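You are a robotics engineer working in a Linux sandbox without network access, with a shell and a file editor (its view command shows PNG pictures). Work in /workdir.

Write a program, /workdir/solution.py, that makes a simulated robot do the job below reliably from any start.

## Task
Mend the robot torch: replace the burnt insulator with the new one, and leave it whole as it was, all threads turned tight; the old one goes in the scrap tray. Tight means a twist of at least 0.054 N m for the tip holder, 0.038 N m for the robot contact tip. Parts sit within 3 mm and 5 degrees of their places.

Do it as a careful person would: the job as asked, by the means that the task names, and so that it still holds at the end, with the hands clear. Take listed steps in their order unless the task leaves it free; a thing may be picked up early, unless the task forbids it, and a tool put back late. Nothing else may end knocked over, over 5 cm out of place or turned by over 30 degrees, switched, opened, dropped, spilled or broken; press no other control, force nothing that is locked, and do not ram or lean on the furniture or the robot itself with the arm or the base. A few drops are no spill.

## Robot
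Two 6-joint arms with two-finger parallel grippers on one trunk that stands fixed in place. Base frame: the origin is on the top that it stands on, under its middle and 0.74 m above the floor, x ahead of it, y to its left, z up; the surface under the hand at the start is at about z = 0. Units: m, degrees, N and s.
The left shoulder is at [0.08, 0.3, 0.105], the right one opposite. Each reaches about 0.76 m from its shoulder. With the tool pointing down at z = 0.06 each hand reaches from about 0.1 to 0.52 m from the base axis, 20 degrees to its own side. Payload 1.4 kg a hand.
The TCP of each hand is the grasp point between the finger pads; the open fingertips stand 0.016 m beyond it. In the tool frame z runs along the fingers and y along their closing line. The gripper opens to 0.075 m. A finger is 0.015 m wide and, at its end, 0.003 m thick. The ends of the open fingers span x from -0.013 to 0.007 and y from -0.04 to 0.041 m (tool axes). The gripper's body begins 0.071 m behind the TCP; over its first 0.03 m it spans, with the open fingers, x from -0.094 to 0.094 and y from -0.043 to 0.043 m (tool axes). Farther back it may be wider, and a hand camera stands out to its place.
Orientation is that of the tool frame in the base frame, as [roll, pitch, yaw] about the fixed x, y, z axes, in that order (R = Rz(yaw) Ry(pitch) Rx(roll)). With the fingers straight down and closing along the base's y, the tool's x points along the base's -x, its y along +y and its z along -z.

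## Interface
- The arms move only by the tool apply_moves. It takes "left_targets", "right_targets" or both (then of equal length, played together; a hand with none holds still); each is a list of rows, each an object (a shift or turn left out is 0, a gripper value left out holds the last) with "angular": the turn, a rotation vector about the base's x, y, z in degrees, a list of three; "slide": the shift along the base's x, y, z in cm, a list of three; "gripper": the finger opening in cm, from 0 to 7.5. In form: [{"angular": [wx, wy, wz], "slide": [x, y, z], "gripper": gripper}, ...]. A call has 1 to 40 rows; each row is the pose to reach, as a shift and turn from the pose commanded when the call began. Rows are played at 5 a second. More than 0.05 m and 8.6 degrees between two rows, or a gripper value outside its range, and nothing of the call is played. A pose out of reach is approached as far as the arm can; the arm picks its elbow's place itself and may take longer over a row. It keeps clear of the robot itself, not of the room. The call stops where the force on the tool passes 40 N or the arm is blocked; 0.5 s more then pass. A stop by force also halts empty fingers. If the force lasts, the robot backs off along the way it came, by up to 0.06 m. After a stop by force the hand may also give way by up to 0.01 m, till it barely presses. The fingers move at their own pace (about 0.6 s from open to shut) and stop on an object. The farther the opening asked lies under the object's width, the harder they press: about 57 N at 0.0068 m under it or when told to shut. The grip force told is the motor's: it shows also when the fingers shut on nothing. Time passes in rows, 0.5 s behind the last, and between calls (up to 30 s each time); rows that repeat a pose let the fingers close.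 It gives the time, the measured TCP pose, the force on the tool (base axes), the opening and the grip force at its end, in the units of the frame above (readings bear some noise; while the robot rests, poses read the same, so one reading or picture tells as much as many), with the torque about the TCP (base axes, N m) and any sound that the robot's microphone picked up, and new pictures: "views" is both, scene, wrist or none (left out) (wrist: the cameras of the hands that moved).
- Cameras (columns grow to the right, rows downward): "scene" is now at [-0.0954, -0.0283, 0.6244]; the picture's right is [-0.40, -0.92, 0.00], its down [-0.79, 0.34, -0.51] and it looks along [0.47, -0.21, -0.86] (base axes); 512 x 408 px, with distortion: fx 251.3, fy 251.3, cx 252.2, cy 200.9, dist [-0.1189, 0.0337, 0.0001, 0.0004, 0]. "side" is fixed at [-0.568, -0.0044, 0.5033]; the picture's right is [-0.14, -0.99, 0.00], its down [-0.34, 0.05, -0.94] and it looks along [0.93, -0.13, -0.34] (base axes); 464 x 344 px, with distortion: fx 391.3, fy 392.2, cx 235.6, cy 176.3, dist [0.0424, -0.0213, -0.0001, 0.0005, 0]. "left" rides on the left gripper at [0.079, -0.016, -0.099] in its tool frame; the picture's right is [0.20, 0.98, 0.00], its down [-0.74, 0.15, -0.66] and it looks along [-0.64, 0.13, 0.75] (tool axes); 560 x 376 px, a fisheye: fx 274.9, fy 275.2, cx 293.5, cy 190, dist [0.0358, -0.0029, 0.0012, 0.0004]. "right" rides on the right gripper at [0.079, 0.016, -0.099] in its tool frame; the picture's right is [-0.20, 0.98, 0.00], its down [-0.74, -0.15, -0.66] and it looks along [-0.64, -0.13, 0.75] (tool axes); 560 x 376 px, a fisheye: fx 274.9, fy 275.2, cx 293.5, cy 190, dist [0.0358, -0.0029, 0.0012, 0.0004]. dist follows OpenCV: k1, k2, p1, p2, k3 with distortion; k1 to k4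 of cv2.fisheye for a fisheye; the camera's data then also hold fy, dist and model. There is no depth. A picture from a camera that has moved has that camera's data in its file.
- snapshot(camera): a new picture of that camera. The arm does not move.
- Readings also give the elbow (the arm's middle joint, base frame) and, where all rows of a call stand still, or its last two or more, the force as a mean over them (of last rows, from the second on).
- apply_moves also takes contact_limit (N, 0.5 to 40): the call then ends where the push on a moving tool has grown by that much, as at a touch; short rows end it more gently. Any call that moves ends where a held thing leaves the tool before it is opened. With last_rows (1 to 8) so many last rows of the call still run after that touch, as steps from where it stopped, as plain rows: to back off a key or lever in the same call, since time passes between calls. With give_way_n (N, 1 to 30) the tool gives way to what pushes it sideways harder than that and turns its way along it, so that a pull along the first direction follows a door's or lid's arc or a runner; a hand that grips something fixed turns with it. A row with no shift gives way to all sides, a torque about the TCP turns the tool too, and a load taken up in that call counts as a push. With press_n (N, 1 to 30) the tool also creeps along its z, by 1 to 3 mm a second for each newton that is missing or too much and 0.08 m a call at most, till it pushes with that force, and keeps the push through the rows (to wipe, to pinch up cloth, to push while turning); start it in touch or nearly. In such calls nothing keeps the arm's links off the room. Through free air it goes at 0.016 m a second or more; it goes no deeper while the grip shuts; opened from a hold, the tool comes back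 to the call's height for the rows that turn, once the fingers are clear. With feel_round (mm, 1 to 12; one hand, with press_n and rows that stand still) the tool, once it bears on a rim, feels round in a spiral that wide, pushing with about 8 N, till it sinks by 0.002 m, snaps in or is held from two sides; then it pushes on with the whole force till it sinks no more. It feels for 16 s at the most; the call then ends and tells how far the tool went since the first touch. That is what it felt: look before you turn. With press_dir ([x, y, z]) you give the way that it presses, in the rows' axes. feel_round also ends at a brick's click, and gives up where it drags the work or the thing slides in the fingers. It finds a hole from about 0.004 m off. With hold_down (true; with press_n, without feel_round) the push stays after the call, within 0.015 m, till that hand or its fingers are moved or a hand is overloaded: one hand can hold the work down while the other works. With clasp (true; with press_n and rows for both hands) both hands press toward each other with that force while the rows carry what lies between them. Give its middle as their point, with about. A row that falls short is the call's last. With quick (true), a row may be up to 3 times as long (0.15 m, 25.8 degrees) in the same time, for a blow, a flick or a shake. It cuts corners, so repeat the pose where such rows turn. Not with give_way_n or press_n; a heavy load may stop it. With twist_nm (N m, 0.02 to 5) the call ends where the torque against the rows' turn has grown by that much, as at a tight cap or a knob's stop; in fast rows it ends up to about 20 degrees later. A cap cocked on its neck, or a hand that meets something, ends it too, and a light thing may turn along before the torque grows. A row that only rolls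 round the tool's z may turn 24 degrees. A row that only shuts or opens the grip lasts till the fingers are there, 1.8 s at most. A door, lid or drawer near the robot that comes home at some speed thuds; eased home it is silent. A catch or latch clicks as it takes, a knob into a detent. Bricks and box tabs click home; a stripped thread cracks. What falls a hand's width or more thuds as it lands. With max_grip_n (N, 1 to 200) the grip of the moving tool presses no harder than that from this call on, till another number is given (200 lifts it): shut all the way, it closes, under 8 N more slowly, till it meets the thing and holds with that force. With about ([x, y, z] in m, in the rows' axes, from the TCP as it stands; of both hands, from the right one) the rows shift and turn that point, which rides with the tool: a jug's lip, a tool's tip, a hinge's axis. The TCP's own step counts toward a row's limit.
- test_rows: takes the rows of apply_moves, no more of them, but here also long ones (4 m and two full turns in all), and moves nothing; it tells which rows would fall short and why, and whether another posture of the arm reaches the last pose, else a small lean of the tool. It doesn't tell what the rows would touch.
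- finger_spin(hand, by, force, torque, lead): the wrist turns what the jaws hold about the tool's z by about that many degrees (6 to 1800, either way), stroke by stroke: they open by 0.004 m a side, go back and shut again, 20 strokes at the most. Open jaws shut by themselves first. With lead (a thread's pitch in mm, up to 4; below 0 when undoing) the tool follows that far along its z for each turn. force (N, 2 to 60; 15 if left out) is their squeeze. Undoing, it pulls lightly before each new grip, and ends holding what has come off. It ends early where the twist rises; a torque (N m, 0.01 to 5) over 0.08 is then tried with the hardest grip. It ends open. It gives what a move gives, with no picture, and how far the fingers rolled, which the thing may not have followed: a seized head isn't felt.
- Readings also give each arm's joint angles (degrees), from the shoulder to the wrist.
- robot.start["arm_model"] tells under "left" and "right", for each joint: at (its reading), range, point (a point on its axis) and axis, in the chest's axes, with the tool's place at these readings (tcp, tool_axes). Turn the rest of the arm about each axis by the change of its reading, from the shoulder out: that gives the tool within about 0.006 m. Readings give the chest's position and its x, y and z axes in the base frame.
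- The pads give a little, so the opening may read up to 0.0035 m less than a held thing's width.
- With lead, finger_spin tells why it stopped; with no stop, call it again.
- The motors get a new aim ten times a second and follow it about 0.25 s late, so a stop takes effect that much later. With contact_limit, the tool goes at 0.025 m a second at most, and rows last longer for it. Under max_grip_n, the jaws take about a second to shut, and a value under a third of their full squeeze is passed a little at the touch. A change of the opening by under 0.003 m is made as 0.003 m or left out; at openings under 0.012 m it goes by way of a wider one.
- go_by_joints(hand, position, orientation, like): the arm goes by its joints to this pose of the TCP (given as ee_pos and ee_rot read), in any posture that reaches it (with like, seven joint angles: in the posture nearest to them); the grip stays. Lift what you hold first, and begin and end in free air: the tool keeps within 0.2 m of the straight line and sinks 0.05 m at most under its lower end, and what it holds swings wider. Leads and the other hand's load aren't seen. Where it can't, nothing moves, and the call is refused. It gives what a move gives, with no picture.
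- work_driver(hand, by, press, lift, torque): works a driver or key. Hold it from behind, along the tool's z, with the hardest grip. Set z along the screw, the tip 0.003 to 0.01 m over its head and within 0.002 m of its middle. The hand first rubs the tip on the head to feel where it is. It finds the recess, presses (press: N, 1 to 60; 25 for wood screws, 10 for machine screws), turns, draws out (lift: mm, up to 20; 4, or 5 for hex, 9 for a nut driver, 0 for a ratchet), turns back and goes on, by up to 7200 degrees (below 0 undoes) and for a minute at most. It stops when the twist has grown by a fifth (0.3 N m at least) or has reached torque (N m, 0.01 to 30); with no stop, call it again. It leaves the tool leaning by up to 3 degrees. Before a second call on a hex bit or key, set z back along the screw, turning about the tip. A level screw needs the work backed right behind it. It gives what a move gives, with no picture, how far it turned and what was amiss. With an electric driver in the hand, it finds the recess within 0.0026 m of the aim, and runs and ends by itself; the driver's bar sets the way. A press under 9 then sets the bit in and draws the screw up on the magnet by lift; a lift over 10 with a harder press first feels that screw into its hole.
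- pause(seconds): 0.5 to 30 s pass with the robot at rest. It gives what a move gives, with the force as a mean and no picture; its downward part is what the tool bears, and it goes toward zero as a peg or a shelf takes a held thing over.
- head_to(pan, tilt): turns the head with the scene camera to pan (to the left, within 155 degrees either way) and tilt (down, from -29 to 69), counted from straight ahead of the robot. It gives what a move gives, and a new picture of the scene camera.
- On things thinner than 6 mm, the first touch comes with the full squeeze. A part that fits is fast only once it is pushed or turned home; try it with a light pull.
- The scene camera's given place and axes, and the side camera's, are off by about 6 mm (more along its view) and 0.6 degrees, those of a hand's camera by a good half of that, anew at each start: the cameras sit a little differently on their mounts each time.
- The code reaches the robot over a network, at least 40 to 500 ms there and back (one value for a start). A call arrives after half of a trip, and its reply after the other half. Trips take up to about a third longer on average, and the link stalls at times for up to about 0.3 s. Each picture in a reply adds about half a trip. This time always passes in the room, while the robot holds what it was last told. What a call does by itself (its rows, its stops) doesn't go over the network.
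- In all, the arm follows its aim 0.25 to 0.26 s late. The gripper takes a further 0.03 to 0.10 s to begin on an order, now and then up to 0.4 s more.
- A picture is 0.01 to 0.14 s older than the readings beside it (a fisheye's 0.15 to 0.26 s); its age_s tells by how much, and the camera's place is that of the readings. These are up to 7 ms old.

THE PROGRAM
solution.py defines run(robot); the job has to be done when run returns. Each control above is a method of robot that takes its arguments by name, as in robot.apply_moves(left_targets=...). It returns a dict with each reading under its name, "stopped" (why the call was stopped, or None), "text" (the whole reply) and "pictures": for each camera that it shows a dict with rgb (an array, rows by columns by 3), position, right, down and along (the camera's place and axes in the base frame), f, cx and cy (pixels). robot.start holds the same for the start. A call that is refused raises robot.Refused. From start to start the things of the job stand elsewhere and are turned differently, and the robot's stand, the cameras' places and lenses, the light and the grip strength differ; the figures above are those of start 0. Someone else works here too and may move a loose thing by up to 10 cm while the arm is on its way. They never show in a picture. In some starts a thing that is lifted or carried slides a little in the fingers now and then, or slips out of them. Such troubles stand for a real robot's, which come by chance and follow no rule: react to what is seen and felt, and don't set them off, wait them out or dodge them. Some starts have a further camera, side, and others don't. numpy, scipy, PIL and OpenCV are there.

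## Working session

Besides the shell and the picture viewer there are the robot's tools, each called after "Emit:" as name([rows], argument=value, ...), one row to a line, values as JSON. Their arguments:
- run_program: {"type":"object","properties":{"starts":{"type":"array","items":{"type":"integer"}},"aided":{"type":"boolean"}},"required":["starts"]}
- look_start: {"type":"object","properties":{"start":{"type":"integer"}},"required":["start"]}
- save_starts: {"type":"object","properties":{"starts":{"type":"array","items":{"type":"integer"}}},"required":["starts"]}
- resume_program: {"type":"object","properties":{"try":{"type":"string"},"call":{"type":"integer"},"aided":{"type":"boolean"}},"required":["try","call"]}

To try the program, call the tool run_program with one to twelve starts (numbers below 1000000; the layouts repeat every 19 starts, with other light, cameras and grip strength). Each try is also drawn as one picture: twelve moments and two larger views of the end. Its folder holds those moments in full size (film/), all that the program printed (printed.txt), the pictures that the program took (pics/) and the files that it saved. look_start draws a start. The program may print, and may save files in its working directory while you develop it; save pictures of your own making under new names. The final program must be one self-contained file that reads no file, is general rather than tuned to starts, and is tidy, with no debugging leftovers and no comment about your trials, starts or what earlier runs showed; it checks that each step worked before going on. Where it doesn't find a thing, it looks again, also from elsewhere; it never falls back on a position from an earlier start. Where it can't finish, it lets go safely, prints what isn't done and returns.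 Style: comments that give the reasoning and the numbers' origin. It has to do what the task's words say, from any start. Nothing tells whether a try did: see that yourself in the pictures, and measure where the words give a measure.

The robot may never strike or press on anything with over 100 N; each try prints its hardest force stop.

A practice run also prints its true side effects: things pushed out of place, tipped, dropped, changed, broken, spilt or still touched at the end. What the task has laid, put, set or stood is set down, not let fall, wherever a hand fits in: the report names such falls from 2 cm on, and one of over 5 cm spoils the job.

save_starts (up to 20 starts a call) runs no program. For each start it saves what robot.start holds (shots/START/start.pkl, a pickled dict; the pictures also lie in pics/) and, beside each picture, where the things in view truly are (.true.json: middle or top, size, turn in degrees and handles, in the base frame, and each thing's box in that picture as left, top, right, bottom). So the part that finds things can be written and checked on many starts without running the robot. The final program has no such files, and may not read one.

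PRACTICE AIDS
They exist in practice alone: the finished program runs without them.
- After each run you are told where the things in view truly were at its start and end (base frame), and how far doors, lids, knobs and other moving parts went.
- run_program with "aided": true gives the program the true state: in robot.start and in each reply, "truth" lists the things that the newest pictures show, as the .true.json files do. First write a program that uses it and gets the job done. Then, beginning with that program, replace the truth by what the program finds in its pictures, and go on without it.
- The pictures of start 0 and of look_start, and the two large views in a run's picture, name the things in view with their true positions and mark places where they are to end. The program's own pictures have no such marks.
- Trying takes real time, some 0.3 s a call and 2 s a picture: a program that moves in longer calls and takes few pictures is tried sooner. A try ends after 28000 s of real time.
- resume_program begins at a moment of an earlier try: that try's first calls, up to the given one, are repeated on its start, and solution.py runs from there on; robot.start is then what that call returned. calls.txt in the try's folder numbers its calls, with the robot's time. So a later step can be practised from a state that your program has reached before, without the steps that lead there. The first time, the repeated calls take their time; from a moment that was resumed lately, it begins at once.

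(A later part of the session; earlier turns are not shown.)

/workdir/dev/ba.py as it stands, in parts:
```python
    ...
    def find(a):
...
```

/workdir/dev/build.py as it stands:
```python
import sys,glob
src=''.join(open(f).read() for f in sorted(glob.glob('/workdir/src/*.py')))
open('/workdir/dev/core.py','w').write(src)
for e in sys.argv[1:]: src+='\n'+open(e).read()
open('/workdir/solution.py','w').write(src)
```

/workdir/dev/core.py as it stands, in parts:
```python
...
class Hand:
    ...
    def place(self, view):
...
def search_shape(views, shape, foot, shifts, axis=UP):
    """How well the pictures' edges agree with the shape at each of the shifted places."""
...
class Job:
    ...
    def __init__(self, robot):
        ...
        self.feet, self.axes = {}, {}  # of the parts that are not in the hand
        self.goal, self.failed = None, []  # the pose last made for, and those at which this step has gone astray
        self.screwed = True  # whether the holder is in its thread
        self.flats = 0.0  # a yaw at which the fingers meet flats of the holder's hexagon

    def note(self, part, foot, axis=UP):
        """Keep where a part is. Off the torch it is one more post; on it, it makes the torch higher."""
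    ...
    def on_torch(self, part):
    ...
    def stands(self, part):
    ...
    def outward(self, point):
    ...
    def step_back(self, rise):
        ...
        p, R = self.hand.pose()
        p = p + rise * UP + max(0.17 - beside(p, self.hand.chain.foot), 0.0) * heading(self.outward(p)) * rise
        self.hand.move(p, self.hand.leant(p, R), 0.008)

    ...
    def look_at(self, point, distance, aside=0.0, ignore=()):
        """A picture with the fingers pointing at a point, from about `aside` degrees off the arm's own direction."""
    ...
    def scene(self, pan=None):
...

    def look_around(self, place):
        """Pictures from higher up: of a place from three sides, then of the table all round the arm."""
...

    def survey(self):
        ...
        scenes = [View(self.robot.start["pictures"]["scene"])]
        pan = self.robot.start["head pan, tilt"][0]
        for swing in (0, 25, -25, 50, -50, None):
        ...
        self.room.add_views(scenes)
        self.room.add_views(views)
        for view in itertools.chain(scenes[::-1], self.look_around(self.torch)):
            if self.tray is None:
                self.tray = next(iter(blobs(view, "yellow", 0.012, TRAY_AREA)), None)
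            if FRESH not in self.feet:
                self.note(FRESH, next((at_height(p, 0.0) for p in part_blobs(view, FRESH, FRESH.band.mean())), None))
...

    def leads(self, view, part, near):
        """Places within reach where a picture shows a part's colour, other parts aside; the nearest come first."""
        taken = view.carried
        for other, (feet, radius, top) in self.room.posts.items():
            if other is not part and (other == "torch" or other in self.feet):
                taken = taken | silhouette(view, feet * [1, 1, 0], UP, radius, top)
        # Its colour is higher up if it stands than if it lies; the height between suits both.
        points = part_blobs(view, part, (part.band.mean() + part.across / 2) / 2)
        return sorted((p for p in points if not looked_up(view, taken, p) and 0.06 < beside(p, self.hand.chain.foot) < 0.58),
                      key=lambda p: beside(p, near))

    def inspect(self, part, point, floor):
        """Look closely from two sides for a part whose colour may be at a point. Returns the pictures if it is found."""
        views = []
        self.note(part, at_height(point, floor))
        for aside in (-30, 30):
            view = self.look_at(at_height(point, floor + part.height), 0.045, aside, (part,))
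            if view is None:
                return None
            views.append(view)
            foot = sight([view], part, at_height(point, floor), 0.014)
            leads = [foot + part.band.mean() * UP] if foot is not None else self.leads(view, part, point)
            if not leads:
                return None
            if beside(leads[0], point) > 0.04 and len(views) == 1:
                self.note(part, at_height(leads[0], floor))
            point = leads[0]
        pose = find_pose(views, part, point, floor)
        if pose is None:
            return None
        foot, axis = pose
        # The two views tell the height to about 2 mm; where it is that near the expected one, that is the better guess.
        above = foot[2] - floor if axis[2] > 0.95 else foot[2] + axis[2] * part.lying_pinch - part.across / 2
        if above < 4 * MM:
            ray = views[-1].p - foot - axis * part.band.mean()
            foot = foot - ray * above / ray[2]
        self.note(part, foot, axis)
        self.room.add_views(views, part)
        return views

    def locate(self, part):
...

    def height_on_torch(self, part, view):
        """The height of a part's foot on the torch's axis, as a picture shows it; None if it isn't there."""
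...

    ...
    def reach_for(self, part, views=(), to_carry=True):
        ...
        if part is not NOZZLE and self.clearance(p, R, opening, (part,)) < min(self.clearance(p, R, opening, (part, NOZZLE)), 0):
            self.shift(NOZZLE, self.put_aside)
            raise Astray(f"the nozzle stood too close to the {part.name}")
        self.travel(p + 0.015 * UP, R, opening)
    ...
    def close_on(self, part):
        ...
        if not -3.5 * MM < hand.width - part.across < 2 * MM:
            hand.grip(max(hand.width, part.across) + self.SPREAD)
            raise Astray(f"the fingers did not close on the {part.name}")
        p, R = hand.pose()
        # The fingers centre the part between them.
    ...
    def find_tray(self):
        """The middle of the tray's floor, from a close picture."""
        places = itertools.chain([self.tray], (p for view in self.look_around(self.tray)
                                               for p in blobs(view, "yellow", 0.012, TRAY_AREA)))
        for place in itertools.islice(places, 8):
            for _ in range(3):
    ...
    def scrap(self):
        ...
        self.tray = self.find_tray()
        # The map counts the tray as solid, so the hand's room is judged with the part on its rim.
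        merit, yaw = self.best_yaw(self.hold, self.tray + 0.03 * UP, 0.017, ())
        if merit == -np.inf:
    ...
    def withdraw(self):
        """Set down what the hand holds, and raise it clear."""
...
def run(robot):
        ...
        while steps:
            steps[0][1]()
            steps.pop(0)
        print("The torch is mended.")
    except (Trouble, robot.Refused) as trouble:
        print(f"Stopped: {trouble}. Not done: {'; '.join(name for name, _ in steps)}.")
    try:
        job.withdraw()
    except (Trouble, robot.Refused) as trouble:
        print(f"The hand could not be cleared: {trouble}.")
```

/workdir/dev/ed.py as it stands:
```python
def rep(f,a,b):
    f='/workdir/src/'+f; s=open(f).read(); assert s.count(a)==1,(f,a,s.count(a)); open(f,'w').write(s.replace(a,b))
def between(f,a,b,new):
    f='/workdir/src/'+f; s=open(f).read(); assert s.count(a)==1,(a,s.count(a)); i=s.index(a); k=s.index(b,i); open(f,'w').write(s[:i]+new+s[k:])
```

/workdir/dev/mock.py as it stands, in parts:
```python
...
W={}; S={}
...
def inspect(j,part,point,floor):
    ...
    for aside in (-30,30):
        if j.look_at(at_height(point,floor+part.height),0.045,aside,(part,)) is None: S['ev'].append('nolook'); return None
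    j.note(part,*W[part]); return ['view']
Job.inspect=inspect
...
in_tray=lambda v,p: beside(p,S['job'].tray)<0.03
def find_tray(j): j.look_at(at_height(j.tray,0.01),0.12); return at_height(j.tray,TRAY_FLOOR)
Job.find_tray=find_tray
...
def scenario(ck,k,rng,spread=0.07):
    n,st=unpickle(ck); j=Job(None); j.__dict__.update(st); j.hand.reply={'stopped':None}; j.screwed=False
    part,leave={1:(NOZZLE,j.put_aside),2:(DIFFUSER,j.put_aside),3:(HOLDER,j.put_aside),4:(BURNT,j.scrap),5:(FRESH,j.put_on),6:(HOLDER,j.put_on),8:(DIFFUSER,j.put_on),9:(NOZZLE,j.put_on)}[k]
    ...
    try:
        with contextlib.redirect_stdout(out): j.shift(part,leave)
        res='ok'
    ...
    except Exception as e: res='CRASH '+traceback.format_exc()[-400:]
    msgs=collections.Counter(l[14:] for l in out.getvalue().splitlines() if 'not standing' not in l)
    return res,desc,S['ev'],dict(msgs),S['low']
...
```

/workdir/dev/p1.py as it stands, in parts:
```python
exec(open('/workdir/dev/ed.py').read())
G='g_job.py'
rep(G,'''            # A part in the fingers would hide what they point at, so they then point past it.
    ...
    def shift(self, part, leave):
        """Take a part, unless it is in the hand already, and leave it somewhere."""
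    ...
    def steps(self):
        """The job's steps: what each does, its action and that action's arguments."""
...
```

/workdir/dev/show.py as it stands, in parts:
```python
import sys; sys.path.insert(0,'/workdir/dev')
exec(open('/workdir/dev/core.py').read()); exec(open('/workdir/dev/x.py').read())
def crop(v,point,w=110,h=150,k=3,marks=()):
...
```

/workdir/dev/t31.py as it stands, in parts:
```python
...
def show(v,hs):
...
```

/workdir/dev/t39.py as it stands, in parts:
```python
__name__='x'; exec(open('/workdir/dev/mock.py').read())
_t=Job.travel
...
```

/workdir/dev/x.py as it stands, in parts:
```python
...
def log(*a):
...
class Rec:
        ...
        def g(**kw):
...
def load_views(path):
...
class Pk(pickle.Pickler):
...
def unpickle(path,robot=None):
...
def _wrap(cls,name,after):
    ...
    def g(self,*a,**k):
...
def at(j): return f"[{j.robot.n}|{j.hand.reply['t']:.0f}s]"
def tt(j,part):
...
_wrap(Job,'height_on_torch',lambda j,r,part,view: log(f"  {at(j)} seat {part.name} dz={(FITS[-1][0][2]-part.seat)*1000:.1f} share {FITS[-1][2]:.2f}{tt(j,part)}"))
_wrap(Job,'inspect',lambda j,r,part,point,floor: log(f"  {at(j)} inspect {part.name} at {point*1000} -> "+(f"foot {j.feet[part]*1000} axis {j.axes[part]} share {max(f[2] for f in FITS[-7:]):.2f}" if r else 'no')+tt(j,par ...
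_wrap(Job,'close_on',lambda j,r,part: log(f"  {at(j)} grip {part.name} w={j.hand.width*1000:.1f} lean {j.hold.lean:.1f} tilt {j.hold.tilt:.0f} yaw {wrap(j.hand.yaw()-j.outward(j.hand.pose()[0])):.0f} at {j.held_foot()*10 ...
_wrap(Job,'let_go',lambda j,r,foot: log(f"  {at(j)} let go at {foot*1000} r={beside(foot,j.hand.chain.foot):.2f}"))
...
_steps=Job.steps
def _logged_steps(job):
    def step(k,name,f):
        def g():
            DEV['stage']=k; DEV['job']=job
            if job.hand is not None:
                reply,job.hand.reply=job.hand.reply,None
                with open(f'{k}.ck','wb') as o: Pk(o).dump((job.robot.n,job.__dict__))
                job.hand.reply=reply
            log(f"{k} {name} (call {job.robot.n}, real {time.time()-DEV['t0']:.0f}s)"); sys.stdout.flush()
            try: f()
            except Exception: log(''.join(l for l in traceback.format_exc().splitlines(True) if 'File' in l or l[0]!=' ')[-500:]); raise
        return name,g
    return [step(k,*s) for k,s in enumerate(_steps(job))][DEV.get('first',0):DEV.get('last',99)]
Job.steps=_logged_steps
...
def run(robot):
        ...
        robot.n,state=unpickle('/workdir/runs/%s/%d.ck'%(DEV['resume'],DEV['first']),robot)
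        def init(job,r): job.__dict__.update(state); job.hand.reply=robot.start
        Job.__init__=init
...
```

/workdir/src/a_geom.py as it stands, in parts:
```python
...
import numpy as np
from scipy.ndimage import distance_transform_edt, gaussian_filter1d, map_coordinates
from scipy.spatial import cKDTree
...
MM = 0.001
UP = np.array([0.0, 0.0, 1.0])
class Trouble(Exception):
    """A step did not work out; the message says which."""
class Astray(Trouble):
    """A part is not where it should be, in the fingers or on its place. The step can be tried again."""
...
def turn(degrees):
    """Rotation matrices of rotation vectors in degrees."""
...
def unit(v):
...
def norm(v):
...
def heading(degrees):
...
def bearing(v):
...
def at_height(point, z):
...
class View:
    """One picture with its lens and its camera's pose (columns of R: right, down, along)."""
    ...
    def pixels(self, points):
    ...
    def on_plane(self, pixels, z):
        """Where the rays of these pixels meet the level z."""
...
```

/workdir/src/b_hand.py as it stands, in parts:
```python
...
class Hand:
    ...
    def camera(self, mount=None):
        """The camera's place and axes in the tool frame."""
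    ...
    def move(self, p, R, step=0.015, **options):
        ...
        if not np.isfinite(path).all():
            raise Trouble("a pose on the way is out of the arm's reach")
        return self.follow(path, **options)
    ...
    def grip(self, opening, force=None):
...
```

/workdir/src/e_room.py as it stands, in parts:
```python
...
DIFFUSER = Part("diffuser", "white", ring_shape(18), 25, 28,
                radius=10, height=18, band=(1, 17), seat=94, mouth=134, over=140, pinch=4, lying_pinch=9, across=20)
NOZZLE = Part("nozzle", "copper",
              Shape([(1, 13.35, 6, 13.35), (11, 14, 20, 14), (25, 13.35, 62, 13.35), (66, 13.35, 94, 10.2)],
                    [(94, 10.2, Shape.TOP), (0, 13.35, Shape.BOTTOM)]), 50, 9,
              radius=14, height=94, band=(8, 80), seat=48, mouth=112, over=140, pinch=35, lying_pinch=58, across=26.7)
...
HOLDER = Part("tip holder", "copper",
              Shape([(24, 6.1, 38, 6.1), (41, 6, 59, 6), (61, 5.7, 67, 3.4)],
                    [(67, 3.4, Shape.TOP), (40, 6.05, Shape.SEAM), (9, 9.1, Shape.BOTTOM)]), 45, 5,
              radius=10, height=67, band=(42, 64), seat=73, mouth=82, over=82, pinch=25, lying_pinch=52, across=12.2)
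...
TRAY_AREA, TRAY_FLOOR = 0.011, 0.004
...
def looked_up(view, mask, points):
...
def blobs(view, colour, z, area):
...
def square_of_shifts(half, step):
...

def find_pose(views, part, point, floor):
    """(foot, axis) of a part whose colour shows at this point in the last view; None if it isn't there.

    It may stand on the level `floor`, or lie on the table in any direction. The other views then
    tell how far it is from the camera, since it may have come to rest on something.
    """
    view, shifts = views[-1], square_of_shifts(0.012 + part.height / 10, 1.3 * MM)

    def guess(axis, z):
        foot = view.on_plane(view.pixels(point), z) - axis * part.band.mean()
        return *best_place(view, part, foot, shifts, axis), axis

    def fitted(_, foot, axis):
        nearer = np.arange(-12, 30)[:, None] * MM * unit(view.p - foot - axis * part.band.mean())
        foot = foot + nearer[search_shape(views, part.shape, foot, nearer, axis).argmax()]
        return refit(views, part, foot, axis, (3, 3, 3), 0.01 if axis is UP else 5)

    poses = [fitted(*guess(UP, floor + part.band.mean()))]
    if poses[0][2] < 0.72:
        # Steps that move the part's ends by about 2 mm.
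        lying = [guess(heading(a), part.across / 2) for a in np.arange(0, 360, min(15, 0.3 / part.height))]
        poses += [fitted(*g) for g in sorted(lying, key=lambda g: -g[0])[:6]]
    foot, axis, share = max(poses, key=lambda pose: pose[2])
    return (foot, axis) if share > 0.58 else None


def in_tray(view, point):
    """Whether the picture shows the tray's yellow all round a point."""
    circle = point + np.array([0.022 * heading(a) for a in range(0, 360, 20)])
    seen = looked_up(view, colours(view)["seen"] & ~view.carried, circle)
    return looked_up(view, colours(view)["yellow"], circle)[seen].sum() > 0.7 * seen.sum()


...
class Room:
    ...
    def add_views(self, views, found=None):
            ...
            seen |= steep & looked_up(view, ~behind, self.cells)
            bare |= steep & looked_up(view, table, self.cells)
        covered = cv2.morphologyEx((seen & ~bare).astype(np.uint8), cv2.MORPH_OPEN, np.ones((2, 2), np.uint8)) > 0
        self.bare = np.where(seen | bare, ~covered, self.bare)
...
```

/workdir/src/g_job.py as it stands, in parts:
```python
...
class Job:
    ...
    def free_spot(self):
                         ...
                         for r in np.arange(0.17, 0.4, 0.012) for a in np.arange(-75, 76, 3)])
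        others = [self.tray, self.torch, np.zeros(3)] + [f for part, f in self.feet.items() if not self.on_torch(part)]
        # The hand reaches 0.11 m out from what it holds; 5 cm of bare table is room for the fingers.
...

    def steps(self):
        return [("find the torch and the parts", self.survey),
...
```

```bash
cd /workdir; cat >> dev/p1.py <<'E'
rep(G,'''        self.goal, self.failed = None, []  # the pose last made for, and those at which this step has gone astray
''','''        self.scenes = [View(robot.start["pictures"]["scene"])]  # the head's pictures during the survey
        self.goal = np.zeros(3), np.eye(3)  # the pose last made for
        self.failed = []  # those at which this step has gone astray
''')
between(G,'    def look_around(self, place):','        pan = self.robot.start[','''    def look_around(self, place=None):
        """Pictures from higher up: of a place from three sides, or else of the table all round the arm."""
        spots = [(self.hand.chain.foot + 0.2 * heading(self.outward(self.torch) + swing), aside)
                 for swing, aside in ((0, 0), (40, 60), (-40, -60), (80, 0), (-80, 0))]
        for spot, aside in spots if place is None else [(place, 0), (place, 75), (place, -75)]:
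            view = self.look_at(at_height(spot, 0.06), 0.11, aside)
            if view is not None:
                yield view
            # The hand now stands elsewhere, so the head may see what it hid.
            yield self.scene(bearing(spot))

    def survey(self):
        """Find the torch, calibrate the arm on its side of the table, and map what stands about."""
        scenes = self.scenes
''')
rep(G,'''        self.room.add_views(views)
        for view in itertools.chain(scenes[::-1], self.look_around(self.torch)):
''','''        self.room.add_views(views)

    def find_things(self):
        for view in itertools.chain(self.scenes[::-1], self.look_around(self.torch), self.look_around()):
''')
between(G,'    def leads(self, view, part, near):','    def height_on_torch(self','''    def leads(self, view, part, near):
        """Places within reach where a picture shows a part's colour, known things aside; the nearest come first."""
        taken = np.zeros_like(view.hidden)
        for other, (feet, radius, top) in self.room.posts.items():
            if other is not part:
                taken |= silhouette(view, feet * [1, 1, 0], UP, radius, top)
        # Its colour is higher up if it stands than if it lies; the height between suits both.
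        points = part_blobs(view, part, (part.band.mean() + part.across / 2) / 2)
        return sorted((p for p in points if not looked_up(view, taken, p) and beside(p, self.hand.chain.foot) < 0.58),
                      key=lambda p: beside(p, near))

    def inspect(self, part, point, floor):
        """Look closely from two sides for a part whose colour may be at a point.

        Returns the share of its outline that was found, its foot, its axis and the pictures.
        """
        views, nothing = [], (0.0, point, UP, [])
        self.note(part, at_height(point, floor))
        for aside in (-30, 30):
            view = self.look_at(at_height(point, floor + part.height), 0.045, aside, (part,))
            if view is None:
                return nothing
            views.append(view)
            if in_tray(view, at_height(point, TRAY_FLOOR)):
                floor = max(floor, TRAY_FLOOR)
            foot = sight([view], part, at_height(point, floor), 0.014)
            leads = [foot + part.band.mean() * UP] if foot is not None else self.leads(view, part, point)
            if not leads:
                return nothing
            if beside(leads[0], point) > 0.04 and len(views) == 1:
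                self.note(part, at_height(leads[0], floor))
            point = leads[0]
        foot, axis, share = find_pose(views, part, point, floor)
        # The two views tell the height to about 2 mm; where it is that near the expected one, that is the better guess.
        above = foot[2] - floor if axis[2] > 0.95 else foot[2] + axis[2] * part.lying_pinch - part.across / 2
        if above < 4 * MM:
            ray = views[-1].p - foot - axis * part.band.mean()
            foot = foot - ray * above / ray[2]
        return share, foot, axis, views

    def search(self, part, middle, floor):
        """The best find of a part: round the place of its middle, or else anywhere on the table.

        Of a true part, 0.6 to 0.95 of the outline is found. The torch's pale steel passes for the
        diffuser with up to 0.7, so there the search goes on for a better find.
        """
        finds, tried = [], []
        # A fall, or someone's hand, takes a part no farther than 0.1 m as a rule.
        for views, reach in ((self.look_around(middle), 0.16), (self.look_around(), 1.0)):
            leads = (p for view in views for p in self.leads(view, part, middle) if beside(p, middle) < reach)
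            for point in itertools.chain([middle], leads):
                if sum(beside(point, other) < 0.03 for other in tried) < 2 and len(tried) < 24:
                    tried.append(point)
                    finds.append(self.inspect(part, point, floor))
                    if finds[-1][0] > (0.75 if part is DIFFUSER else 0.6):
                        return finds[-1]
            best = max(finds, key=lambda find: find[0])
            if best[0] > 0.55:
                return best
        raise Trouble(f"the {part.name} was not found")

    def locate(self, part):
        """Find a loose part, standing, lying or leaning. Returns close pictures of it."""
        last = self.feet[part]
        if beside(last, self.torch) < 0.03:
            # Lost over the torch, it may have dropped onto it.
            z = self.height_on_torch(part, self.look_at(at_height(self.torch, part.seat + part.height + 0.01), 0.045))
            if z is not None:
                self.note(part, at_height(self.torch, z))
                return []
        _, foot, axis, views = self.search(part, last + self.axes[part] * part.band.mean(), last[2] * self.stands(part))
        self.note(part, foot, axis)
        self.room.add_views(views, part)
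        return views

''')
rep(G,'''            self.shift(NOZZLE, self.put_aside)
            raise Astray(f"the nozzle stood''','''            self.persist(self.shift, NOZZLE, self.put_aside)
            raise Astray(f"the nozzle stood''')
rep(G,'''            hand.grip(max(hand.width, part.across) + self.SPREAD)
            raise Astray(f"the fingers did not close on the {part.name}")
''','''            bare_neck = part is DIFFUSER and self.on_torch(part) and abs(hand.width - HOLDER.across) < 2 * MM
            hand.grip(max(hand.width, part.across) + self.SPREAD)
            if bare_neck:
                # The diffuser can come away inside the nozzle. It then stands under that, on the table.
                self.note(DIFFUSER, self.feet[NOZZLE])
                self.persist(self.shift, NOZZLE, self.put_aside)
            raise Astray(f"the fingers did not close on the {part.name}")
''')
rep(G,'''        places = itertools.chain([self.tray], (p for view in self.look_around(self.tray)
                                               for p in blobs(view, "yellow", 0.012, TRAY_AREA)))
''','''        views = itertools.chain(self.look_around(self.tray), self.look_around())
        places = itertools.chain([self.tray], (p for view in views for p in blobs(view, "yellow", 0.012, TRAY_AREA)))
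''')
rep(G,'''        # The map counts the tray as solid, so the hand's room is judged with the part on its rim.
''','''        # In the tray's middle the fingers clear its walls whichever way they stand, so the room above them decides.
''')
rep(G,'''            steps[0][1]()
            steps.pop(0)
        print("The torch is mended.")
    except (Trouble, robot.Refused) as trouble:
        print(f"Stopped: {trouble}. Not done: {'; '.join(name for name, _ in steps)}.")
    try:
        job.withdraw()
    except (Trouble, robot.Refused) as trouble:
''','''            job.persist(*steps[0][1:])
            steps.pop(0)
        print("The torch is mended.")
    except Exception as trouble:  # whatever it is, the hand must still let go safely
        print(f"Stopped: {trouble}. Not done: {'; '.join(step[0] for step in steps)}.")
    try:
        job.withdraw()
    except Exception as trouble:
''')
rep(G,'''        p = p + rise * UP + max(0.17 - beside(p, self.hand.chain.foot), 0.0) * heading(self.outward(p)) * rise
''','''        p = p + rise * UP
''')
rep('b_hand.py','raise Trouble("a pose on the way','raise Astray("a pose on the way')
R='e_room.py'
between(R,'def find_pose(','def in_tray(','''def find_pose(views, part, point, floor):
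    """(foot, axis, share of the outline found) of a part whose colour shows at this point in the last view.

    It may stand on the level `floor`, lie on the table in any direction, or lean on something.
    The other views tell how far it is from the camera.
    """
    view, shifts = views[-1], square_of_shifts(0.012 + part.height / 10, 1.3 * MM)

    def guess(axis):
        low_end = part.height * (axis[2] < 0)
        z = axis[2] * (part.band.mean() - low_end) + (floor if axis is UP else part.across / 2 * norm(axis[:2]))
        foot = view.on_plane(view.pixels(point), z) - axis * part.band.mean()
        return *best_place(view, part, foot, shifts, axis), axis

    def fitted(_, foot, axis):
        nearer = np.arange(-12, 30)[:, None] * MM * unit(view.p - foot - axis * part.band.mean())
        foot = foot + nearer[search_shape(views, part.shape, foot, nearer, axis).argmax()]
        return refit(views, part, foot, axis, (3, 3, 3), 0.01 if axis is UP else 5)

    best = fitted(*guess(UP))
    for rises in ((0,), (-30, -15, 15, 30, 50)):
        if best[2] < 0.72:
            # Steps that move the part's ends by about 2 mm.
            guesses = [guess(turn(heading(a - 90) * rise) @ heading(a))
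                       for a in np.arange(0, 360, min(15, 0.3 / part.height)) for rise in rises]
            fits = [fitted(*g) for g in sorted(guesses, key=lambda g: -g[0])[:4 + 2 * len(rises)]]
            # The more poses are tried, the better the best of them fits by chance.
            best = max([best] + [fit for fit in fits if fit[2] > best[2] + 0.02 * len(rises)], key=lambda fit: fit[2])
    return best


''')
rep(R,'''            bare |= steep & looked_up(view, table, self.cells)
''','''            # The tray's floor is where its yellow shows at both the floor's and the rim's height, 8 mm from its walls.
            inside = np.all([looked_up(view, masks["yellow"], self.cells + z * UP) for z in (0, self.LOW)], 0)
            bare |= steep & (looked_up(view, table, self.cells) | binary_erosion(inside, np.ones((5, 5))))
''')
rep('a_geom.py','from scipy.ndimage import distance','from scipy.ndimage import binary_erosion, distance')
E
python3 dev/p1.py && python3 - <<'E'
import re
s=open('/workdir/dev/x.py').read()
a=s.index("_wrap(Job,'inspect'"); b=s.index("_wrap(Job,'close_on'")
s=s[:a]+'''_wrap(Job,'inspect',lambda j,r,part,point,floor: log(f"  {at(j)} inspect {part.name} at {point*1000} -> "+(f"foot {r[1]*1000} axis {r[2]} share {r[0]:.2f}" if r[3] else 'no')+tt(j,part)))\n'''+s[b:]
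s=s.replace("def step(k,name,f):\n        def g():","def step(k,name,f,*args):\n        def g():")
s=s.replace("""            DEV['stage']=k; DEV['job']=job
            if job.hand is not None:""","""            again=DEV.get('stage')==k; DEV['stage']=k; DEV['job']=job
            if again: return f(*args)
            if job.hand is not None:""")
s=s.replace("""            try: f()
            except Exception: log(''.join(l for l in traceback.format_exc().splitlines(True) if 'File' in l or l[0]!=' ')[-500:]); raise
        return name,g
    return [step(k,*s) for k,s in enumerate(_steps(job))][DEV.get('first',0):DEV.get('last',99)]""","""            f(*args)
        def h():
            try: g()
            except Astray: raise
            except Exception: log(''.join(l for l in traceback.format_exc().splitlines(True) if 'File' in l or l[0]!=' ')[-500:]); raise
        return name,h
    # the two survey steps share the number 0
    return [step(k,*s) for k,s in ((max(i-1,0),s) for i,s in enumerate(_steps(job))) if DEV.get('first',0)<=k<DEV.get('last',99)]""")
s=s.replace("def init(job,r): job.__dict__.update(state); job.hand.reply=robot.start","def init(job,r): job.__dict__.update(state); job.hand.reply=robot.start; job.goal=job.goal or (np.zeros(3),np.eye(3))")
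s=s.replace("Pk(o).dump((job.robot.n,job.__dict__))","Pk(o).dump((job.robot.n,{a:b for a,b in job.__dict__.items() if a!='scenes'}))")
open('/workdir/dev/x.py','w').write(s)
E
python3 dev/build.py; cat > dev/t43.py <<'E'
exec(open('/workdir/dev/show.py').read())
V={v.n:v for v in load_views('/workdir/runs/024_start3/all.views') if v.stage==3}
n,st=unpickle('/workdir/runs/024_start3/3.ck'); j=Job(None) if 0 else Job.__new__(Job); j.__dict__.update(st)
for a,b in ((107,109),(113,115),(118,120)):
    t=time.time(); L=j.leads(V[b],HOLDER,np.array([.35,.39,0])); 
    print(L, find_pose([V[a],V[b]],HOLDER,L[0],0.0) if L else None,'%.1fs'%(time.time()-t))
E
python3 dev/t43.py
```

```text
[array([0.35, 0.4 , 0.03])] (array([0.39, 0.39, 0.  ]), array([-0.85,  0.22,  0.49]), np.float64(0.8679245283018868)) 10.1s
[array([0.35, 0.4 , 0.03])] (array([0.39, 0.39, 0.  ]), array([-0.84,  0.2 ,  0.5 ]), np.float64(0.8113207547169812)) 10.2s
[array([0.35, 0.4 , 0.03])] (array([0.39, 0.39, 0.  ]), array([-0.85,  0.22,  0.47]), np.float64(0.7861635220125787)) 10.6s
```

```bash
cd /workdir; python3 - <<'E'
s=open('/workdir/dev/mock.py').read()
s=s.replace("S['ev'].append('nolook'); return None\n    j.note(part,*W[part]); return ['view']","S['ev'].append('nolook'); return 0,point,UP,[]\n    return 1,*W[part],['view']")
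s=s.replace("def find_tray(j): j.look_at(at_height(j.tray,0.01),0.12); return","def find_tray(j): assert j.look_at(at_height(j.tray,0.01),0.12); return")
s=s.replace("j=Job(None); j.__dict__.update(st);","j=Job.__new__(Job); j.__dict__.update(st); j.goal=np.zeros(3),np.eye(3);")
s=s.replace("j.shift(part,leave)","j.persist(j.shift,part,leave)")
s=s.replace("if 'not standing' not in l","if 'not standing' not in l and 'better hold' not in l")
open('/workdir/dev/mock.py','w').write(s)
E
(timeout 550 python3 dev/mock.py 1,2,3,4 24 > /tmp/m1.txt 2>&1 &  timeout 550 python3 dev/mock.py 5,6,8,9 24 > /tmp/m2.txt 2>&1; wait); cat /tmp/m1.txt /tmp/m2.txt | cut -c1-260
```

```text
1 {'ok': 24} picks Counter({2: 14, 1: 10}) 14s
2 {'ok': 24} picks Counter({1: 18, 3: 3, 2: 3}) 17s
  17 the step kept going astray | start17 tip holder r=0.29 gap=13 dir=-155 noz:14/0@0.19 noz:14/0@0.19 noz:14/0@0.19 noz:14/0@0.19 noz:14/0@0.19 {'the nozzle stood too close to the tip holder.': 14} low 77
3 {'ok': 23, 'the step kept going astray': 1} picks Counter({2: 13, 3: 6, 1: 4}) 28s
4 {'ok': 24} picks Counter({1: 15, 2: 8, 3: 1}) 12s
5 {'ok': 24} picks Counter({1: 11, 2: 11, 3: 2}) 22s
  4 ok | start23456 tip holder r=0.40 gap=41 dir=-15 tip:15/90@0.36 tip:-0/90@0.40 tip:-10/90@0.40 tip:55/0@0.40 tip:-5/0@0.40  low 7
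6 {'ok': 24} picks Counter({3: 16, 2: 7, 5: 1}) 38s
8 {'ok': 24} picks Counter({2: 12, 1: 7, 3: 4, 4: 1}) 28s
9 {'ok': 24} picks Counter({2: 14, 3: 10}) 27s
```

```bash
cd /workdir; cat > dev/p2.py <<'E'
exec(open('/workdir/dev/ed.py').read())
G='g_job.py'
rep(G,'''        self.failed = []  # those at which this step has gone astray
''','''        self.failed = []  # those at which this step has gone astray
        self.shunned = [np.zeros(3)]  # no part is parked here: by the head's pole, or where the nozzle was in the way
''')
rep(G,'''            self.persist(self.shift, NOZZLE, self.put_aside)
            raise Astray(f"the nozzle stood''','''            self.move_nozzle()
            raise Astray(f"the nozzle stood''')
rep(G,'''                self.persist(self.shift, NOZZLE, self.put_aside)
''','''                self.move_nozzle()
''')
rep(G,'''        others = [self.tray, self.torch, np.zeros(3)] + [f''','''        grid = grid[beside(grid, self.shunned) > 0.05]
        others = [self.tray, self.torch, *self.shunned] + [f''')
rep(G,'''    def steps(self):''','''    def move_nozzle(self):
        """Park the nozzle at another place."""
        self.shunned.append(self.feet[NOZZLE])
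        self.persist(self.shift, NOZZLE, self.put_aside)

    def steps(self):''')
E
python3 dev/p2.py; sed -i 's/j.goal=np.zeros(3),np.eye(3);/j.goal=np.zeros(3),np.eye(3); j.shunned=[np.zeros(3)];/' dev/mock.py; sed -i 's/job.goal=job.goal or (np.zeros(3),np.eye(3))/job.goal=job.goal or (np.zeros(3),np.eye(3)); job.__dict__.setdefault("shunned",[np.zeros(3)])/' dev/x.py; python3 dev/build.py;  python3 dev/mock.py 3 1 17; python3 dev/build.py dev/x.py dev/drop.py
```

```text
  17 ok | start17 tip holder r=0.29 gap=13 dir=-155 noz:14/0@0.19 tip:-54/1@0.32 {'the nozzle stood too close to the tip holder.': 1} low 16
3 {'ok': 1} picks Counter({2: 1}) 1s
```

Emit:
run_program(starts=[1,2,3,5,6,7,9,11,14,15,16,18], aided=true)

```text
start 1: the program ran to its end; ended at 1023 s after 466 calls; force stops 0; side effects: none; picture: runs/026_start1/film.png
truly, at the start (base frame, m): new insulator middle [0.298, 0.248, 0.006], turned 111.0 degrees; long gas nozzle middle [0.384, 0.267, 0.095], turned -135.0 degrees; scrap top [0.215, 0.157, 0.004], turned -137.0 degrees; scrap tray middle [0.215, 0.157, 0.013], turned -137.0 degrees; leaflet middle [0.654, 0.124, 0.133], turned -155.0 degrees
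truly, at the end (base frame, m): new insulator middle [0.384, 0.267, 0.076], turned 12.0 degrees; robot contact tip middle [0.384, 0.267, 0.123], turned 86.0 degrees; long gas nozzle middle [0.384, 0.267, 0.095], turned -143.0 degrees; burnt insulator middle [0.216, 0.154, 0.01], turned -141.0 degrees; scrap top [0.215, 0.157, 0.004], turned -137.0 degrees; scrap tray middle [0.215, 0.157, 0.013], turned -137.0 degrees; parts block middle [0.585, 0.391, 0.009], turned -101.0 degrees; leaflet middle [0.654, 0.124, 0.133], turned -155.0 degrees
Trying again: the nozzle left the fingers.
Trying again: the nozzle is not standing.
Trying again: the diffuser left the fingers.
Trying again: the tip holder left the fingers.
Trying again: the tip holder is not standing.
Trying again: the tip holder needs a better hold.
The torch is mended.

start 2: the program ran to its end; ended at 842 s after 400 calls; force stops 0; side effects: none; picture: runs/026_start2/film.png
truly, at the start (base frame, m): new insulator middle [0.194, -0.192, 0.006], turned 143.0 degrees; robot contact tip middle [0.299, -0.182, 0.123], turned -45.0 degrees; long gas nozzle middle [0.299, -0.182, 0.095], turned -45.0 degrees; scrap top [0.46, -0.398, 0.004], turned -47.0 degrees; scrap tray middle [0.46, -0.398, 0.013], turned -47.0 degrees; leaflet middle [0.554, -0.094, 0.133], turned -55.0 degrees; magnifying glass middle [0.204, 0.43, 0.009], turned -20.0 degrees; parts block middle [0.192, -0.055, 0.009], turned -22.0 degrees
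truly, at the end (base frame, m): new insulator middle [0.299, -0.182, 0.076], turned 55.0 degrees; robot contact tip middle [0.299, -0.182, 0.123], turned 163.0 degrees; long gas nozzle middle [0.299, -0.182, 0.095], turned 161.0 degrees; burnt insulator middle [0.453, -0.387, 0.01], turned -40.0 degrees; scrap top [0.46, -0.398, 0.004], turned -47.0 degrees; parts block middle [0.192, -0.055, 0.009], turned -22.0 degrees; leaflet middle [0.554, -0.093, 0.133], turned -55.0 degrees; magnifying glass middle [0.204, 0.43, 0.009], turned -20.0 degrees; scrap tray middle [0.46, -0.398, 0.013], turned -47.0 degrees
Trying again: the nozzle left the fingers.
Trying again: the nozzle left the fingers.
Trying again: the nozzle is not standing.
Trying again: the nozzle is not standing.
Trying again: the diffuser left the fingers.
Trying again: the tip holder left the fingers.
The torch is mended.

start 3: the program ran to its end; ended at 1522 s after 657 calls; force stops 0; side effects: none; picture: runs/026_start3/film.png
truly, at the start (base frame, m): new insulator middle [0.404, 0.118, 0.006], turned 137.0 degrees; robot contact tip middle [0.384, 0.267, 0.123], turned -135.0 degrees; long gas nozzle middle [0.384, 0.267, 0.095], turned -135.0 degrees; scrap top [0.286, -0.013, 0.004], turned -157.0 degrees; scrap tray middle [0.286, -0.013, 0.013], turned -157.0 degrees; parts block middle [0.503, 0.417, 0.009], turned -152.0 degrees; leaflet middle [0.637, 0.081, 0.133], turned -140.0 degrees
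truly, at the end (base frame, m): new insulator middle [0.384, 0.266, 0.076], turned 115.0 degrees; robot contact tip middle [0.384, 0.267, 0.123], turned -82.0 degrees; long gas nozzle middle [0.384, 0.267, 0.095], turned -171.0 degrees; burnt insulator middle [0.287, -0.018, 0.01], turned -180.0 degrees; scrap top [0.286, -0.013, 0.004], turned -157.0 degrees; scrap tray middle [0.286, -0.013, 0.013], turned -157.0 degrees; parts block middle [0.503, 0.417, 0.009], turned -152.0 degrees; leaflet middle [0.637, 0.081, 0.133], turned -140.0 degrees
Trying again: the tip holder left the fingers.
Trying again: the tip holder left the fingers.
Trying again: the tip holder is not standing.
Trying again: the tip holder is not standing.
Trying again: the fingers did not close on the tip holder.
Trying again: the tip holder is not standing.
Trying again: the tip holder is not standing.
Trying again: the tip holder is not standing.
Trying again: the tip holder is not standing.
Trying again: the tip holder is not standing.
Trying again: the tip holder is not standing.
Trying again: the tip holder is not standing.
Trying again: the tip holder is not standing.
Trying again: the tip holder is not standing.
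Trying again: the diffuser needs a better hold.
Trying again: the nozzle left the fingers.
Trying again: the nozzle needs a better hold.
The torch is mended.

start 5: the program ran to its end; ended at 922 s after 402 calls; force stops 0; side effects: none; picture: runs/026_start5/film.png
truly, at the start (base frame, m): new insulator middle [0.293, 0.084, 0.006], turned -115.0 degrees; robot contact tip middle [0.313, 0.196, 0.123], turned -135.0 degrees; long gas nozzle middle [0.313, 0.196, 0.095], turned -135.0 degrees; scrap top [0.206, 0.021, 0.004], turned -126.0 degrees; parts block middle [0.515, 0.363, 0.009], turned -168.0 degrees; leaflet middle [0.569, 0.032, 0.133], turned -146.0 degrees; scrap tray middle [0.206, 0.021, 0.013], turned -126.0 degrees
truly, at the end (base frame, m): new insulator middle [0.313, 0.196, 0.076], turned -129.0 degrees; robot contact tip middle [0.313, 0.196, 0.123], turned -9.0 degrees; long gas nozzle middle [0.313, 0.196, 0.095], turned -135.0 degrees; burnt insulator middle [0.208, 0.02, 0.01], turned -145.0 degrees; scrap top [0.206, 0.021, 0.004], turned -126.0 degrees; scrap tray middle [0.206, 0.021, 0.013], turned -126.0 degrees; leaflet middle [0.569, 0.032, 0.133], turned -146.0 degrees; parts block middle [0.515, 0.363, 0.009], turned -168.0 degrees
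Trying again: the tip holder left the fingers.
Trying again: there is no clear way for the hand.
Trying again: the tip holder is not standing.
Trying again: the tip holder is not standing.
Trying again: the fingers met something on their way to the tip holder.
Trying again: the new insulator left the fingers.
Trying again: the diffuser left the fingers.
The torch is mended.

start 6: the program ran to its end; ended at 1022 s after 428 calls; force stops 0; side effects: none; picture: runs/026_start6/film.png
truly, at the start (base frame, m): new insulator middle [0.409, 0.187, 0.006], turned -14.0 degrees; robot contact tip middle [0.384, 0.267, 0.123], turned -135.0 degrees; long gas nozzle middle [0.384, 0.267, 0.095], turned -135.0 degrees; scrap top [0.206, 0.085, 0.004], turned -147.0 degrees; scrap tray middle [0.206, 0.085, 0.013], turned -147.0 degrees; parts block middle [0.524, 0.314, 0.009], turned -153.0 degrees; leaflet middle [0.676, 0.115, 0.133], turned -123.0 degrees
truly, at the end (base frame, m): new insulator middle [0.384, 0.266, 0.076], turned -18.0 degrees; robot contact tip middle [0.384, 0.267, 0.123], turned 52.0 degrees; long gas nozzle middle [0.384, 0.267, 0.096], turned -95.0 degrees; burnt insulator middle [0.206, 0.082, 0.01], turned 173.0 degrees; scrap top [0.206, 0.085, 0.004], turned -147.0 degrees; parts block middle [0.524, 0.314, 0.009], turned -153.0 degrees; scrap tray middle [0.206, 0.085, 0.013], turned -147.0 degrees; leaflet middle [0.676, 0.115, 0.133], turned -123.0 degrees
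Trying again: the tip holder left the fingers.
Trying again: the tip holder left the fingers.
Trying again: the fingers met something on their way to the tip holder.
Trying again: the fingers met something on their way to the tip holder.
Trying again: the fingers met something on their way to the tip holder.
Trying again: the fingers met something on their way to the tip holder.
Trying again: the fingers met something on their way to the tip holder.
Trying again: the hand was held up on its way.
Trying again: the fingers met something on their way to the tip holder.
Trying again: the tip holder is not standing.
Trying again: the tip holder needs a better hold.
Trying again: the nozzle left the fingers.
The torch is mended.

start 7: the program ran to its end; ended at 1079 s after 451 calls; force stops 0; side effects: none; picture: runs/026_start7/film.png
truly, at the start (base frame, m): new insulator middle [0.111, -0.095, 0.006], turned 81.0 degrees; robot contact tip middle [0.299, -0.182, 0.123], turned -45.0 degrees; long gas nozzle middle [0.299, -0.182, 0.095], turned -45.0 degrees; scrap top [0.417, -0.367, 0.004], turned -76.0 degrees; scrap tray middle [0.417, -0.367, 0.013], turned -76.0 degrees; magnifying glass middle [0.204, 0.43, 0.009], turned -20.0 degrees; parts block middle [0.293, -0.062, 0.009], turned -15.0 degrees; leaflet middle [0.475, 0.037, 0.133], turned -45.0 degrees
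truly, at the end (base frame, m): new insulator middle [0.299, -0.182, 0.076], turned 30.0 degrees; gas diffuser middle [0.421, -0.12, 0.009], turned -122.0 degrees; tip holder middle [0.114, -0.126, 0.008], turned -8.0 degrees; robot contact tip middle [0.143, -0.13, 0.007], turned -9.0 degrees; long gas nozzle middle [0.236, -0.3, 0.047], turned -14.0 degrees; burnt insulator middle [0.422, -0.368, 0.01], turned -54.0 degrees; scrap top [0.417, -0.367, 0.004], turned -76.0 degrees; magnifying glass middle [0.204, 0.43, 0.009], turned -20.0 degrees; parts block middle [0.293, -0.062, 0.009], turned -15.0 degrees; leaflet middle [0.475, 0.037, 0.133], turned -45.0 degrees; scrap tray middle [0.417, -0.367, 0.013], turned -76.0 degrees
Trying again: the nozzle has slid in the fingers.
Trying again: the diffuser left the fingers.
Trying again: the tip holder left the fingers.
Trying again: the tip holder is not standing.
Trying again: the tip holder is not standing.
Trying again: the tip holder is not standing.
Trying again: the tip holder has slid in the fingers.
Trying again: the tip holder needs a better hold.
Trying again: the tip holder left the fingers.
Trying again: there is no clear way for the hand.
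Trying again: there is no clear way for the hand.
Trying again: there is no clear way for the hand.
Trying again: the tip holder is not standing.
Trying again: the tip holder is not standing.
Trying again: the tip holder is not standing.
Trying again: the tip holder is not standing.
Trying again: the tip holder is not standing.
Trying again: the tip holder is not standing.
Trying again: the tip holder left the fingers.
Trying again: the tip holder is not standing.
Stopped: the step kept going astray. Not done: screw in the tip holder; tighten the contact tip; fit the diffuser; push on the nozzle.

start 9: the program ran to its end; ended at 273 s after 118 calls; force stops 0; side effects: rt holder is still touched; rt tip is still touched; picture: runs/026_start9/film.png
truly, at the start (base frame, m): new insulator middle [0.237, -0.32, 0.006], turned 92.0 degrees; robot contact tip middle [0.299, -0.182, 0.123], turned -45.0 degrees; long gas nozzle middle [0.299, -0.182, 0.095], turned -45.0 degrees; scrap top [0.445, -0.44, 0.004], turned -18.0 degrees; magnifying glass middle [0.204, 0.43, 0.009], turned -20.0 degrees; scrap tray middle [0.445, -0.44, 0.013], turned -18.0 degrees; parts block middle [0.258, -0.068, 0.009], turned -53.0 degrees; leaflet middle [0.495, 0.045, 0.133], turned -50.0 degrees
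truly, at the end (base frame, m): new insulator middle [0.237, -0.32, 0.006], turned 92.0 degrees; gas diffuser middle [0.43, -0.161, 0.009], turned -111.0 degrees; tip holder middle [0.451, -0.149, 0.034], turned 136.0 degrees; robot contact tip middle [0.475, -0.136, 0.024], turned 136.0 degrees; long gas nozzle middle [0.171, -0.139, 0.047], turned 29.0 degrees; burnt insulator middle [0.299, -0.182, 0.076], turned -45.0 degrees; leaflet middle [0.495, 0.045, 0.133], turned -50.0 degrees; magnifying glass middle [0.204, 0.43, 0.009], turned -20.0 degrees; parts block middle [0.258, -0.068, 0.009], turned -53.0 degrees; scrap tray middle [0.445, -0.44, 0.013], turned -18.0 degrees
Trying again: the tip holder left the fingers.
Stopped: there is no free place for the tip holder. Not done: unscrew the tip holder; put the burnt insulator in the tray; fit the new insulator; screw in the tip holder; tighten the contact tip; fit the diffuser; push on the nozzle.
While letting go: there is no free place for the tip holder.
While letting go: there is no free place for the tip holder.
While letting go: there is no free place for the tip holder.

start 11: the program ran to its end; ended at 866 s after 361 calls; force stops 0; side effects: none; picture: runs/026_start11/film.png
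truly, at the start (base frame, m): new insulator middle [0.226, -0.145, 0.006], turned -50.0 degrees; robot contact tip middle [0.299, -0.182, 0.123], turned -45.0 degrees; long gas nozzle middle [0.299, -0.182, 0.095], turned -45.0 degrees; scrap top [0.424, -0.428, 0.004], turned -16.0 degrees; scrap tray middle [0.424, -0.428, 0.013], turned -16.0 degrees; magnifying glass middle [0.204, 0.43, 0.009], turned -20.0 degrees; parts block middle [0.197, -0.04, 0.009], turned -61.0 degrees; leaflet middle [0.533, 0.031, 0.133], turned -38.0 degrees
truly, at the end (base frame, m): new insulator middle [0.299, -0.182, 0.076], turned -67.0 degrees; robot contact tip middle [0.299, -0.182, 0.123], turned 76.0 degrees; long gas nozzle middle [0.299, -0.181, 0.095], turned 10.0 degrees; burnt insulator middle [0.416, -0.426, 0.01], turned -92.0 degrees; scrap top [0.424, -0.428, 0.004], turned -16.0 degrees; magnifying glass middle [0.204, 0.43, 0.009], turned -20.0 degrees; parts block middle [0.197, -0.04, 0.009], turned -61.0 degrees; leaflet middle [0.533, 0.031, 0.133], turned -38.0 degrees; scrap tray middle [0.424, -0.428, 0.013], turned -16.0 degrees
Trying again: the nozzle left the fingers.
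Trying again: the fingers met something on their way to the nozzle.
Trying again: the nozzle left the fingers.
Trying again: the tip holder has slid in the fingers.
Trying again: the tip holder has slid in the fingers.
Trying again: the diffuser left the fingers.
The torch is mended.

start 14: the program ran to its end; ended at 826 s after 348 calls; force stops 0; side effects: none; picture: runs/026_start14/film.png
truly, at the start (base frame, m): new insulator middle [0.238, 0.192, 0.006], turned -78.0 degrees; long gas nozzle middle [0.384, 0.267, 0.095], turned -135.0 degrees; scrap top [0.218, 0.327, 0.004], turned -28.0 degrees; scrap tray middle [0.218, 0.327, 0.013], turned -28.0 degrees; leaflet middle [0.595, -0.025, 0.133], turned -130.0 degrees
truly, at the end (base frame, m): long gas nozzle middle [0.28, -0.36, 0.014], turned -96.0 degrees; burnt insulator middle [0.238, 0.319, 0.01], turned 135.0 degrees; scrap top [0.218, 0.327, 0.004], turned -28.0 degrees; scrap tray middle [0.218, 0.327, 0.013], turned -28.0 degrees; leaflet middle [0.595, -0.025, 0.133], turned -130.0 degrees
Trying again: the diffuser left the fingers.
Trying again: the burnt insulator has slid in the fingers.
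Trying again: the tray has been moved.
Trying again: the tray has been moved.
Trying again: the new insulator left the fingers.
Trying again: the nozzle has slid in the fingers.
Trying again: the nozzle left the fingers.
Stopped: the nozzle was not found. Not done: push on the nozzle.

start 15: the program ran to its end; ended at 1281 s after 478 calls; force stops 0; side effects: none; picture: runs/026_start15/film.png
truly, at the start (base frame, m): new insulator middle [0.186, -0.187, 0.006], turned -27.0 degrees; robot contact tip middle [0.299, -0.182, 0.123], turned -45.0 degrees; long gas nozzle middle [0.299, -0.182, 0.095], turned -45.0 degrees; scrap top [0.371, -0.414, 0.004], turned -50.0 degrees; scrap tray middle [0.371, -0.414, 0.013], turned -50.0 degrees; magnifying glass middle [0.204, 0.43, 0.009], turned -20.0 degrees; leaflet middle [0.514, 0.048, 0.133], turned -36.0 degrees; parts block middle [0.177, -0.032, 0.009], turned -81.0 degrees
truly, at the end (base frame, m): new insulator middle [0.299, -0.182, 0.076], turned 13.0 degrees; gas diffuser middle [0.299, -0.182, 0.103], turned 62.0 degrees; tip holder middle [0.299, -0.182, 0.093], turned 137.0 degrees; robot contact tip middle [0.299, -0.182, 0.123], turned 138.0 degrees; long gas nozzle middle [0.443, -0.174, 0.047], turned -87.0 degrees; burnt insulator middle [0.373, -0.414, 0.01], turned -63.0 degrees; scrap top [0.371, -0.415, 0.004], turned -50.0 degrees; magnifying glass middle [0.204, 0.43, 0.009], turned -20.0 degrees; scrap tray middle [0.371, -0.415, 0.013], turned -50.0 degrees; leaflet middle [0.514, 0.048, 0.133], turned -36.0 degrees; parts block middle [0.177, -0.032, 0.009], turned -81.0 degrees
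Trying again: the nozzle left the fingers.
Trying again: the nozzle is not standing.
Trying again: the diffuser left the fingers.
Trying again: the new insulator has been moved.
Trying again: the fingers met something on their way to the new insulator.
Trying again: the diffuser left the fingers.
Trying again: the hand was held up on its way.
Stopped: the diffuser was not found. Not done: fit the diffuser; push on the nozzle.

start 16: the program ran to its end; ended at 771 s after 379 calls; force stops 0; side effects: none; picture: runs/026_start16/film.png
truly, at the start (base frame, m): new insulator middle [0.452, 0.442, 0.006], turned 53.0 degrees; long gas nozzle middle [0.384, 0.267, 0.095], turned -135.0 degrees; scrap top [0.135, 0.113, 0.004], turned -167.0 degrees; leaflet middle [0.669, 0.098, 0.133], turned -133.0 degrees; scrap tray middle [0.135, 0.113, 0.013], turned -167.0 degrees; parts block middle [0.578, 0.379, 0.009], turned -109.0 degrees
truly, at the end (base frame, m): new insulator middle [0.384, 0.267, 0.076], turned 28.0 degrees; robot contact tip middle [0.384, 0.267, 0.123], turned 24.0 degrees; long gas nozzle middle [0.384, 0.267, 0.095], turned -90.0 degrees; burnt insulator middle [0.136, 0.112, 0.01], turned 170.0 degrees; scrap top [0.135, 0.114, 0.004], turned -167.0 degrees; parts block middle [0.578, 0.379, 0.009], turned -109.0 degrees; leaflet middle [0.669, 0.098, 0.133], turned -133.0 degrees; scrap tray middle [0.135, 0.114, 0.013], turned -167.0 degrees
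Trying again: the burnt insulator left the fingers.
Trying again: the diffuser left the fingers.
Trying again: the nozzle left the fingers.
The torch is mended.

start 18: the program ran to its end; ended at 744 s after 325 calls; force stops 0; side effects: none; picture: runs/026_start18/film.png
truly, at the start (base frame, m): new insulator middle [0.432, -0.158, 0.006], turned 14.0 degrees; robot contact tip middle [0.334, -0.217, 0.123], turned -45.0 degrees; long gas nozzle middle [0.334, -0.217, 0.095], turned -45.0 degrees; scrap top [0.504, -0.285, 0.004], turned -75.0 degrees; magnifying glass middle [0.239, 0.395, 0.009], turned -20.0 degrees; scrap tray middle [0.504, -0.285, 0.013], turned -75.0 degrees; parts block middle [0.161, -0.128, 0.009], turned -56.0 degrees; leaflet middle [0.708, -0.041, 0.133], turned -44.0 degrees
truly, at the end (base frame, m): new insulator middle [0.334, -0.217, 0.076], turned 59.0 degrees; robot contact tip middle [0.334, -0.217, 0.123], turned 132.0 degrees; long gas nozzle middle [0.334, -0.217, 0.095], turned -45.0 degrees; burnt insulator middle [0.507, -0.285, 0.01], turned -61.0 degrees; scrap top [0.504, -0.285, 0.004], turned -75.0 degrees; magnifying glass middle [0.239, 0.395, 0.009], turned -20.0 degrees; scrap tray middle [0.504, -0.285, 0.013], turned -75.0 degrees; parts block middle [0.161, -0.128, 0.009], turned -56.0 degrees; leaflet middle [0.708, -0.041, 0.133], turned -44.0 degrees
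Trying again: the diffuser left the fingers.
Trying again: the tip holder left the fingers.
Trying again: the diffuser left the fingers.
The torch is mended.
```

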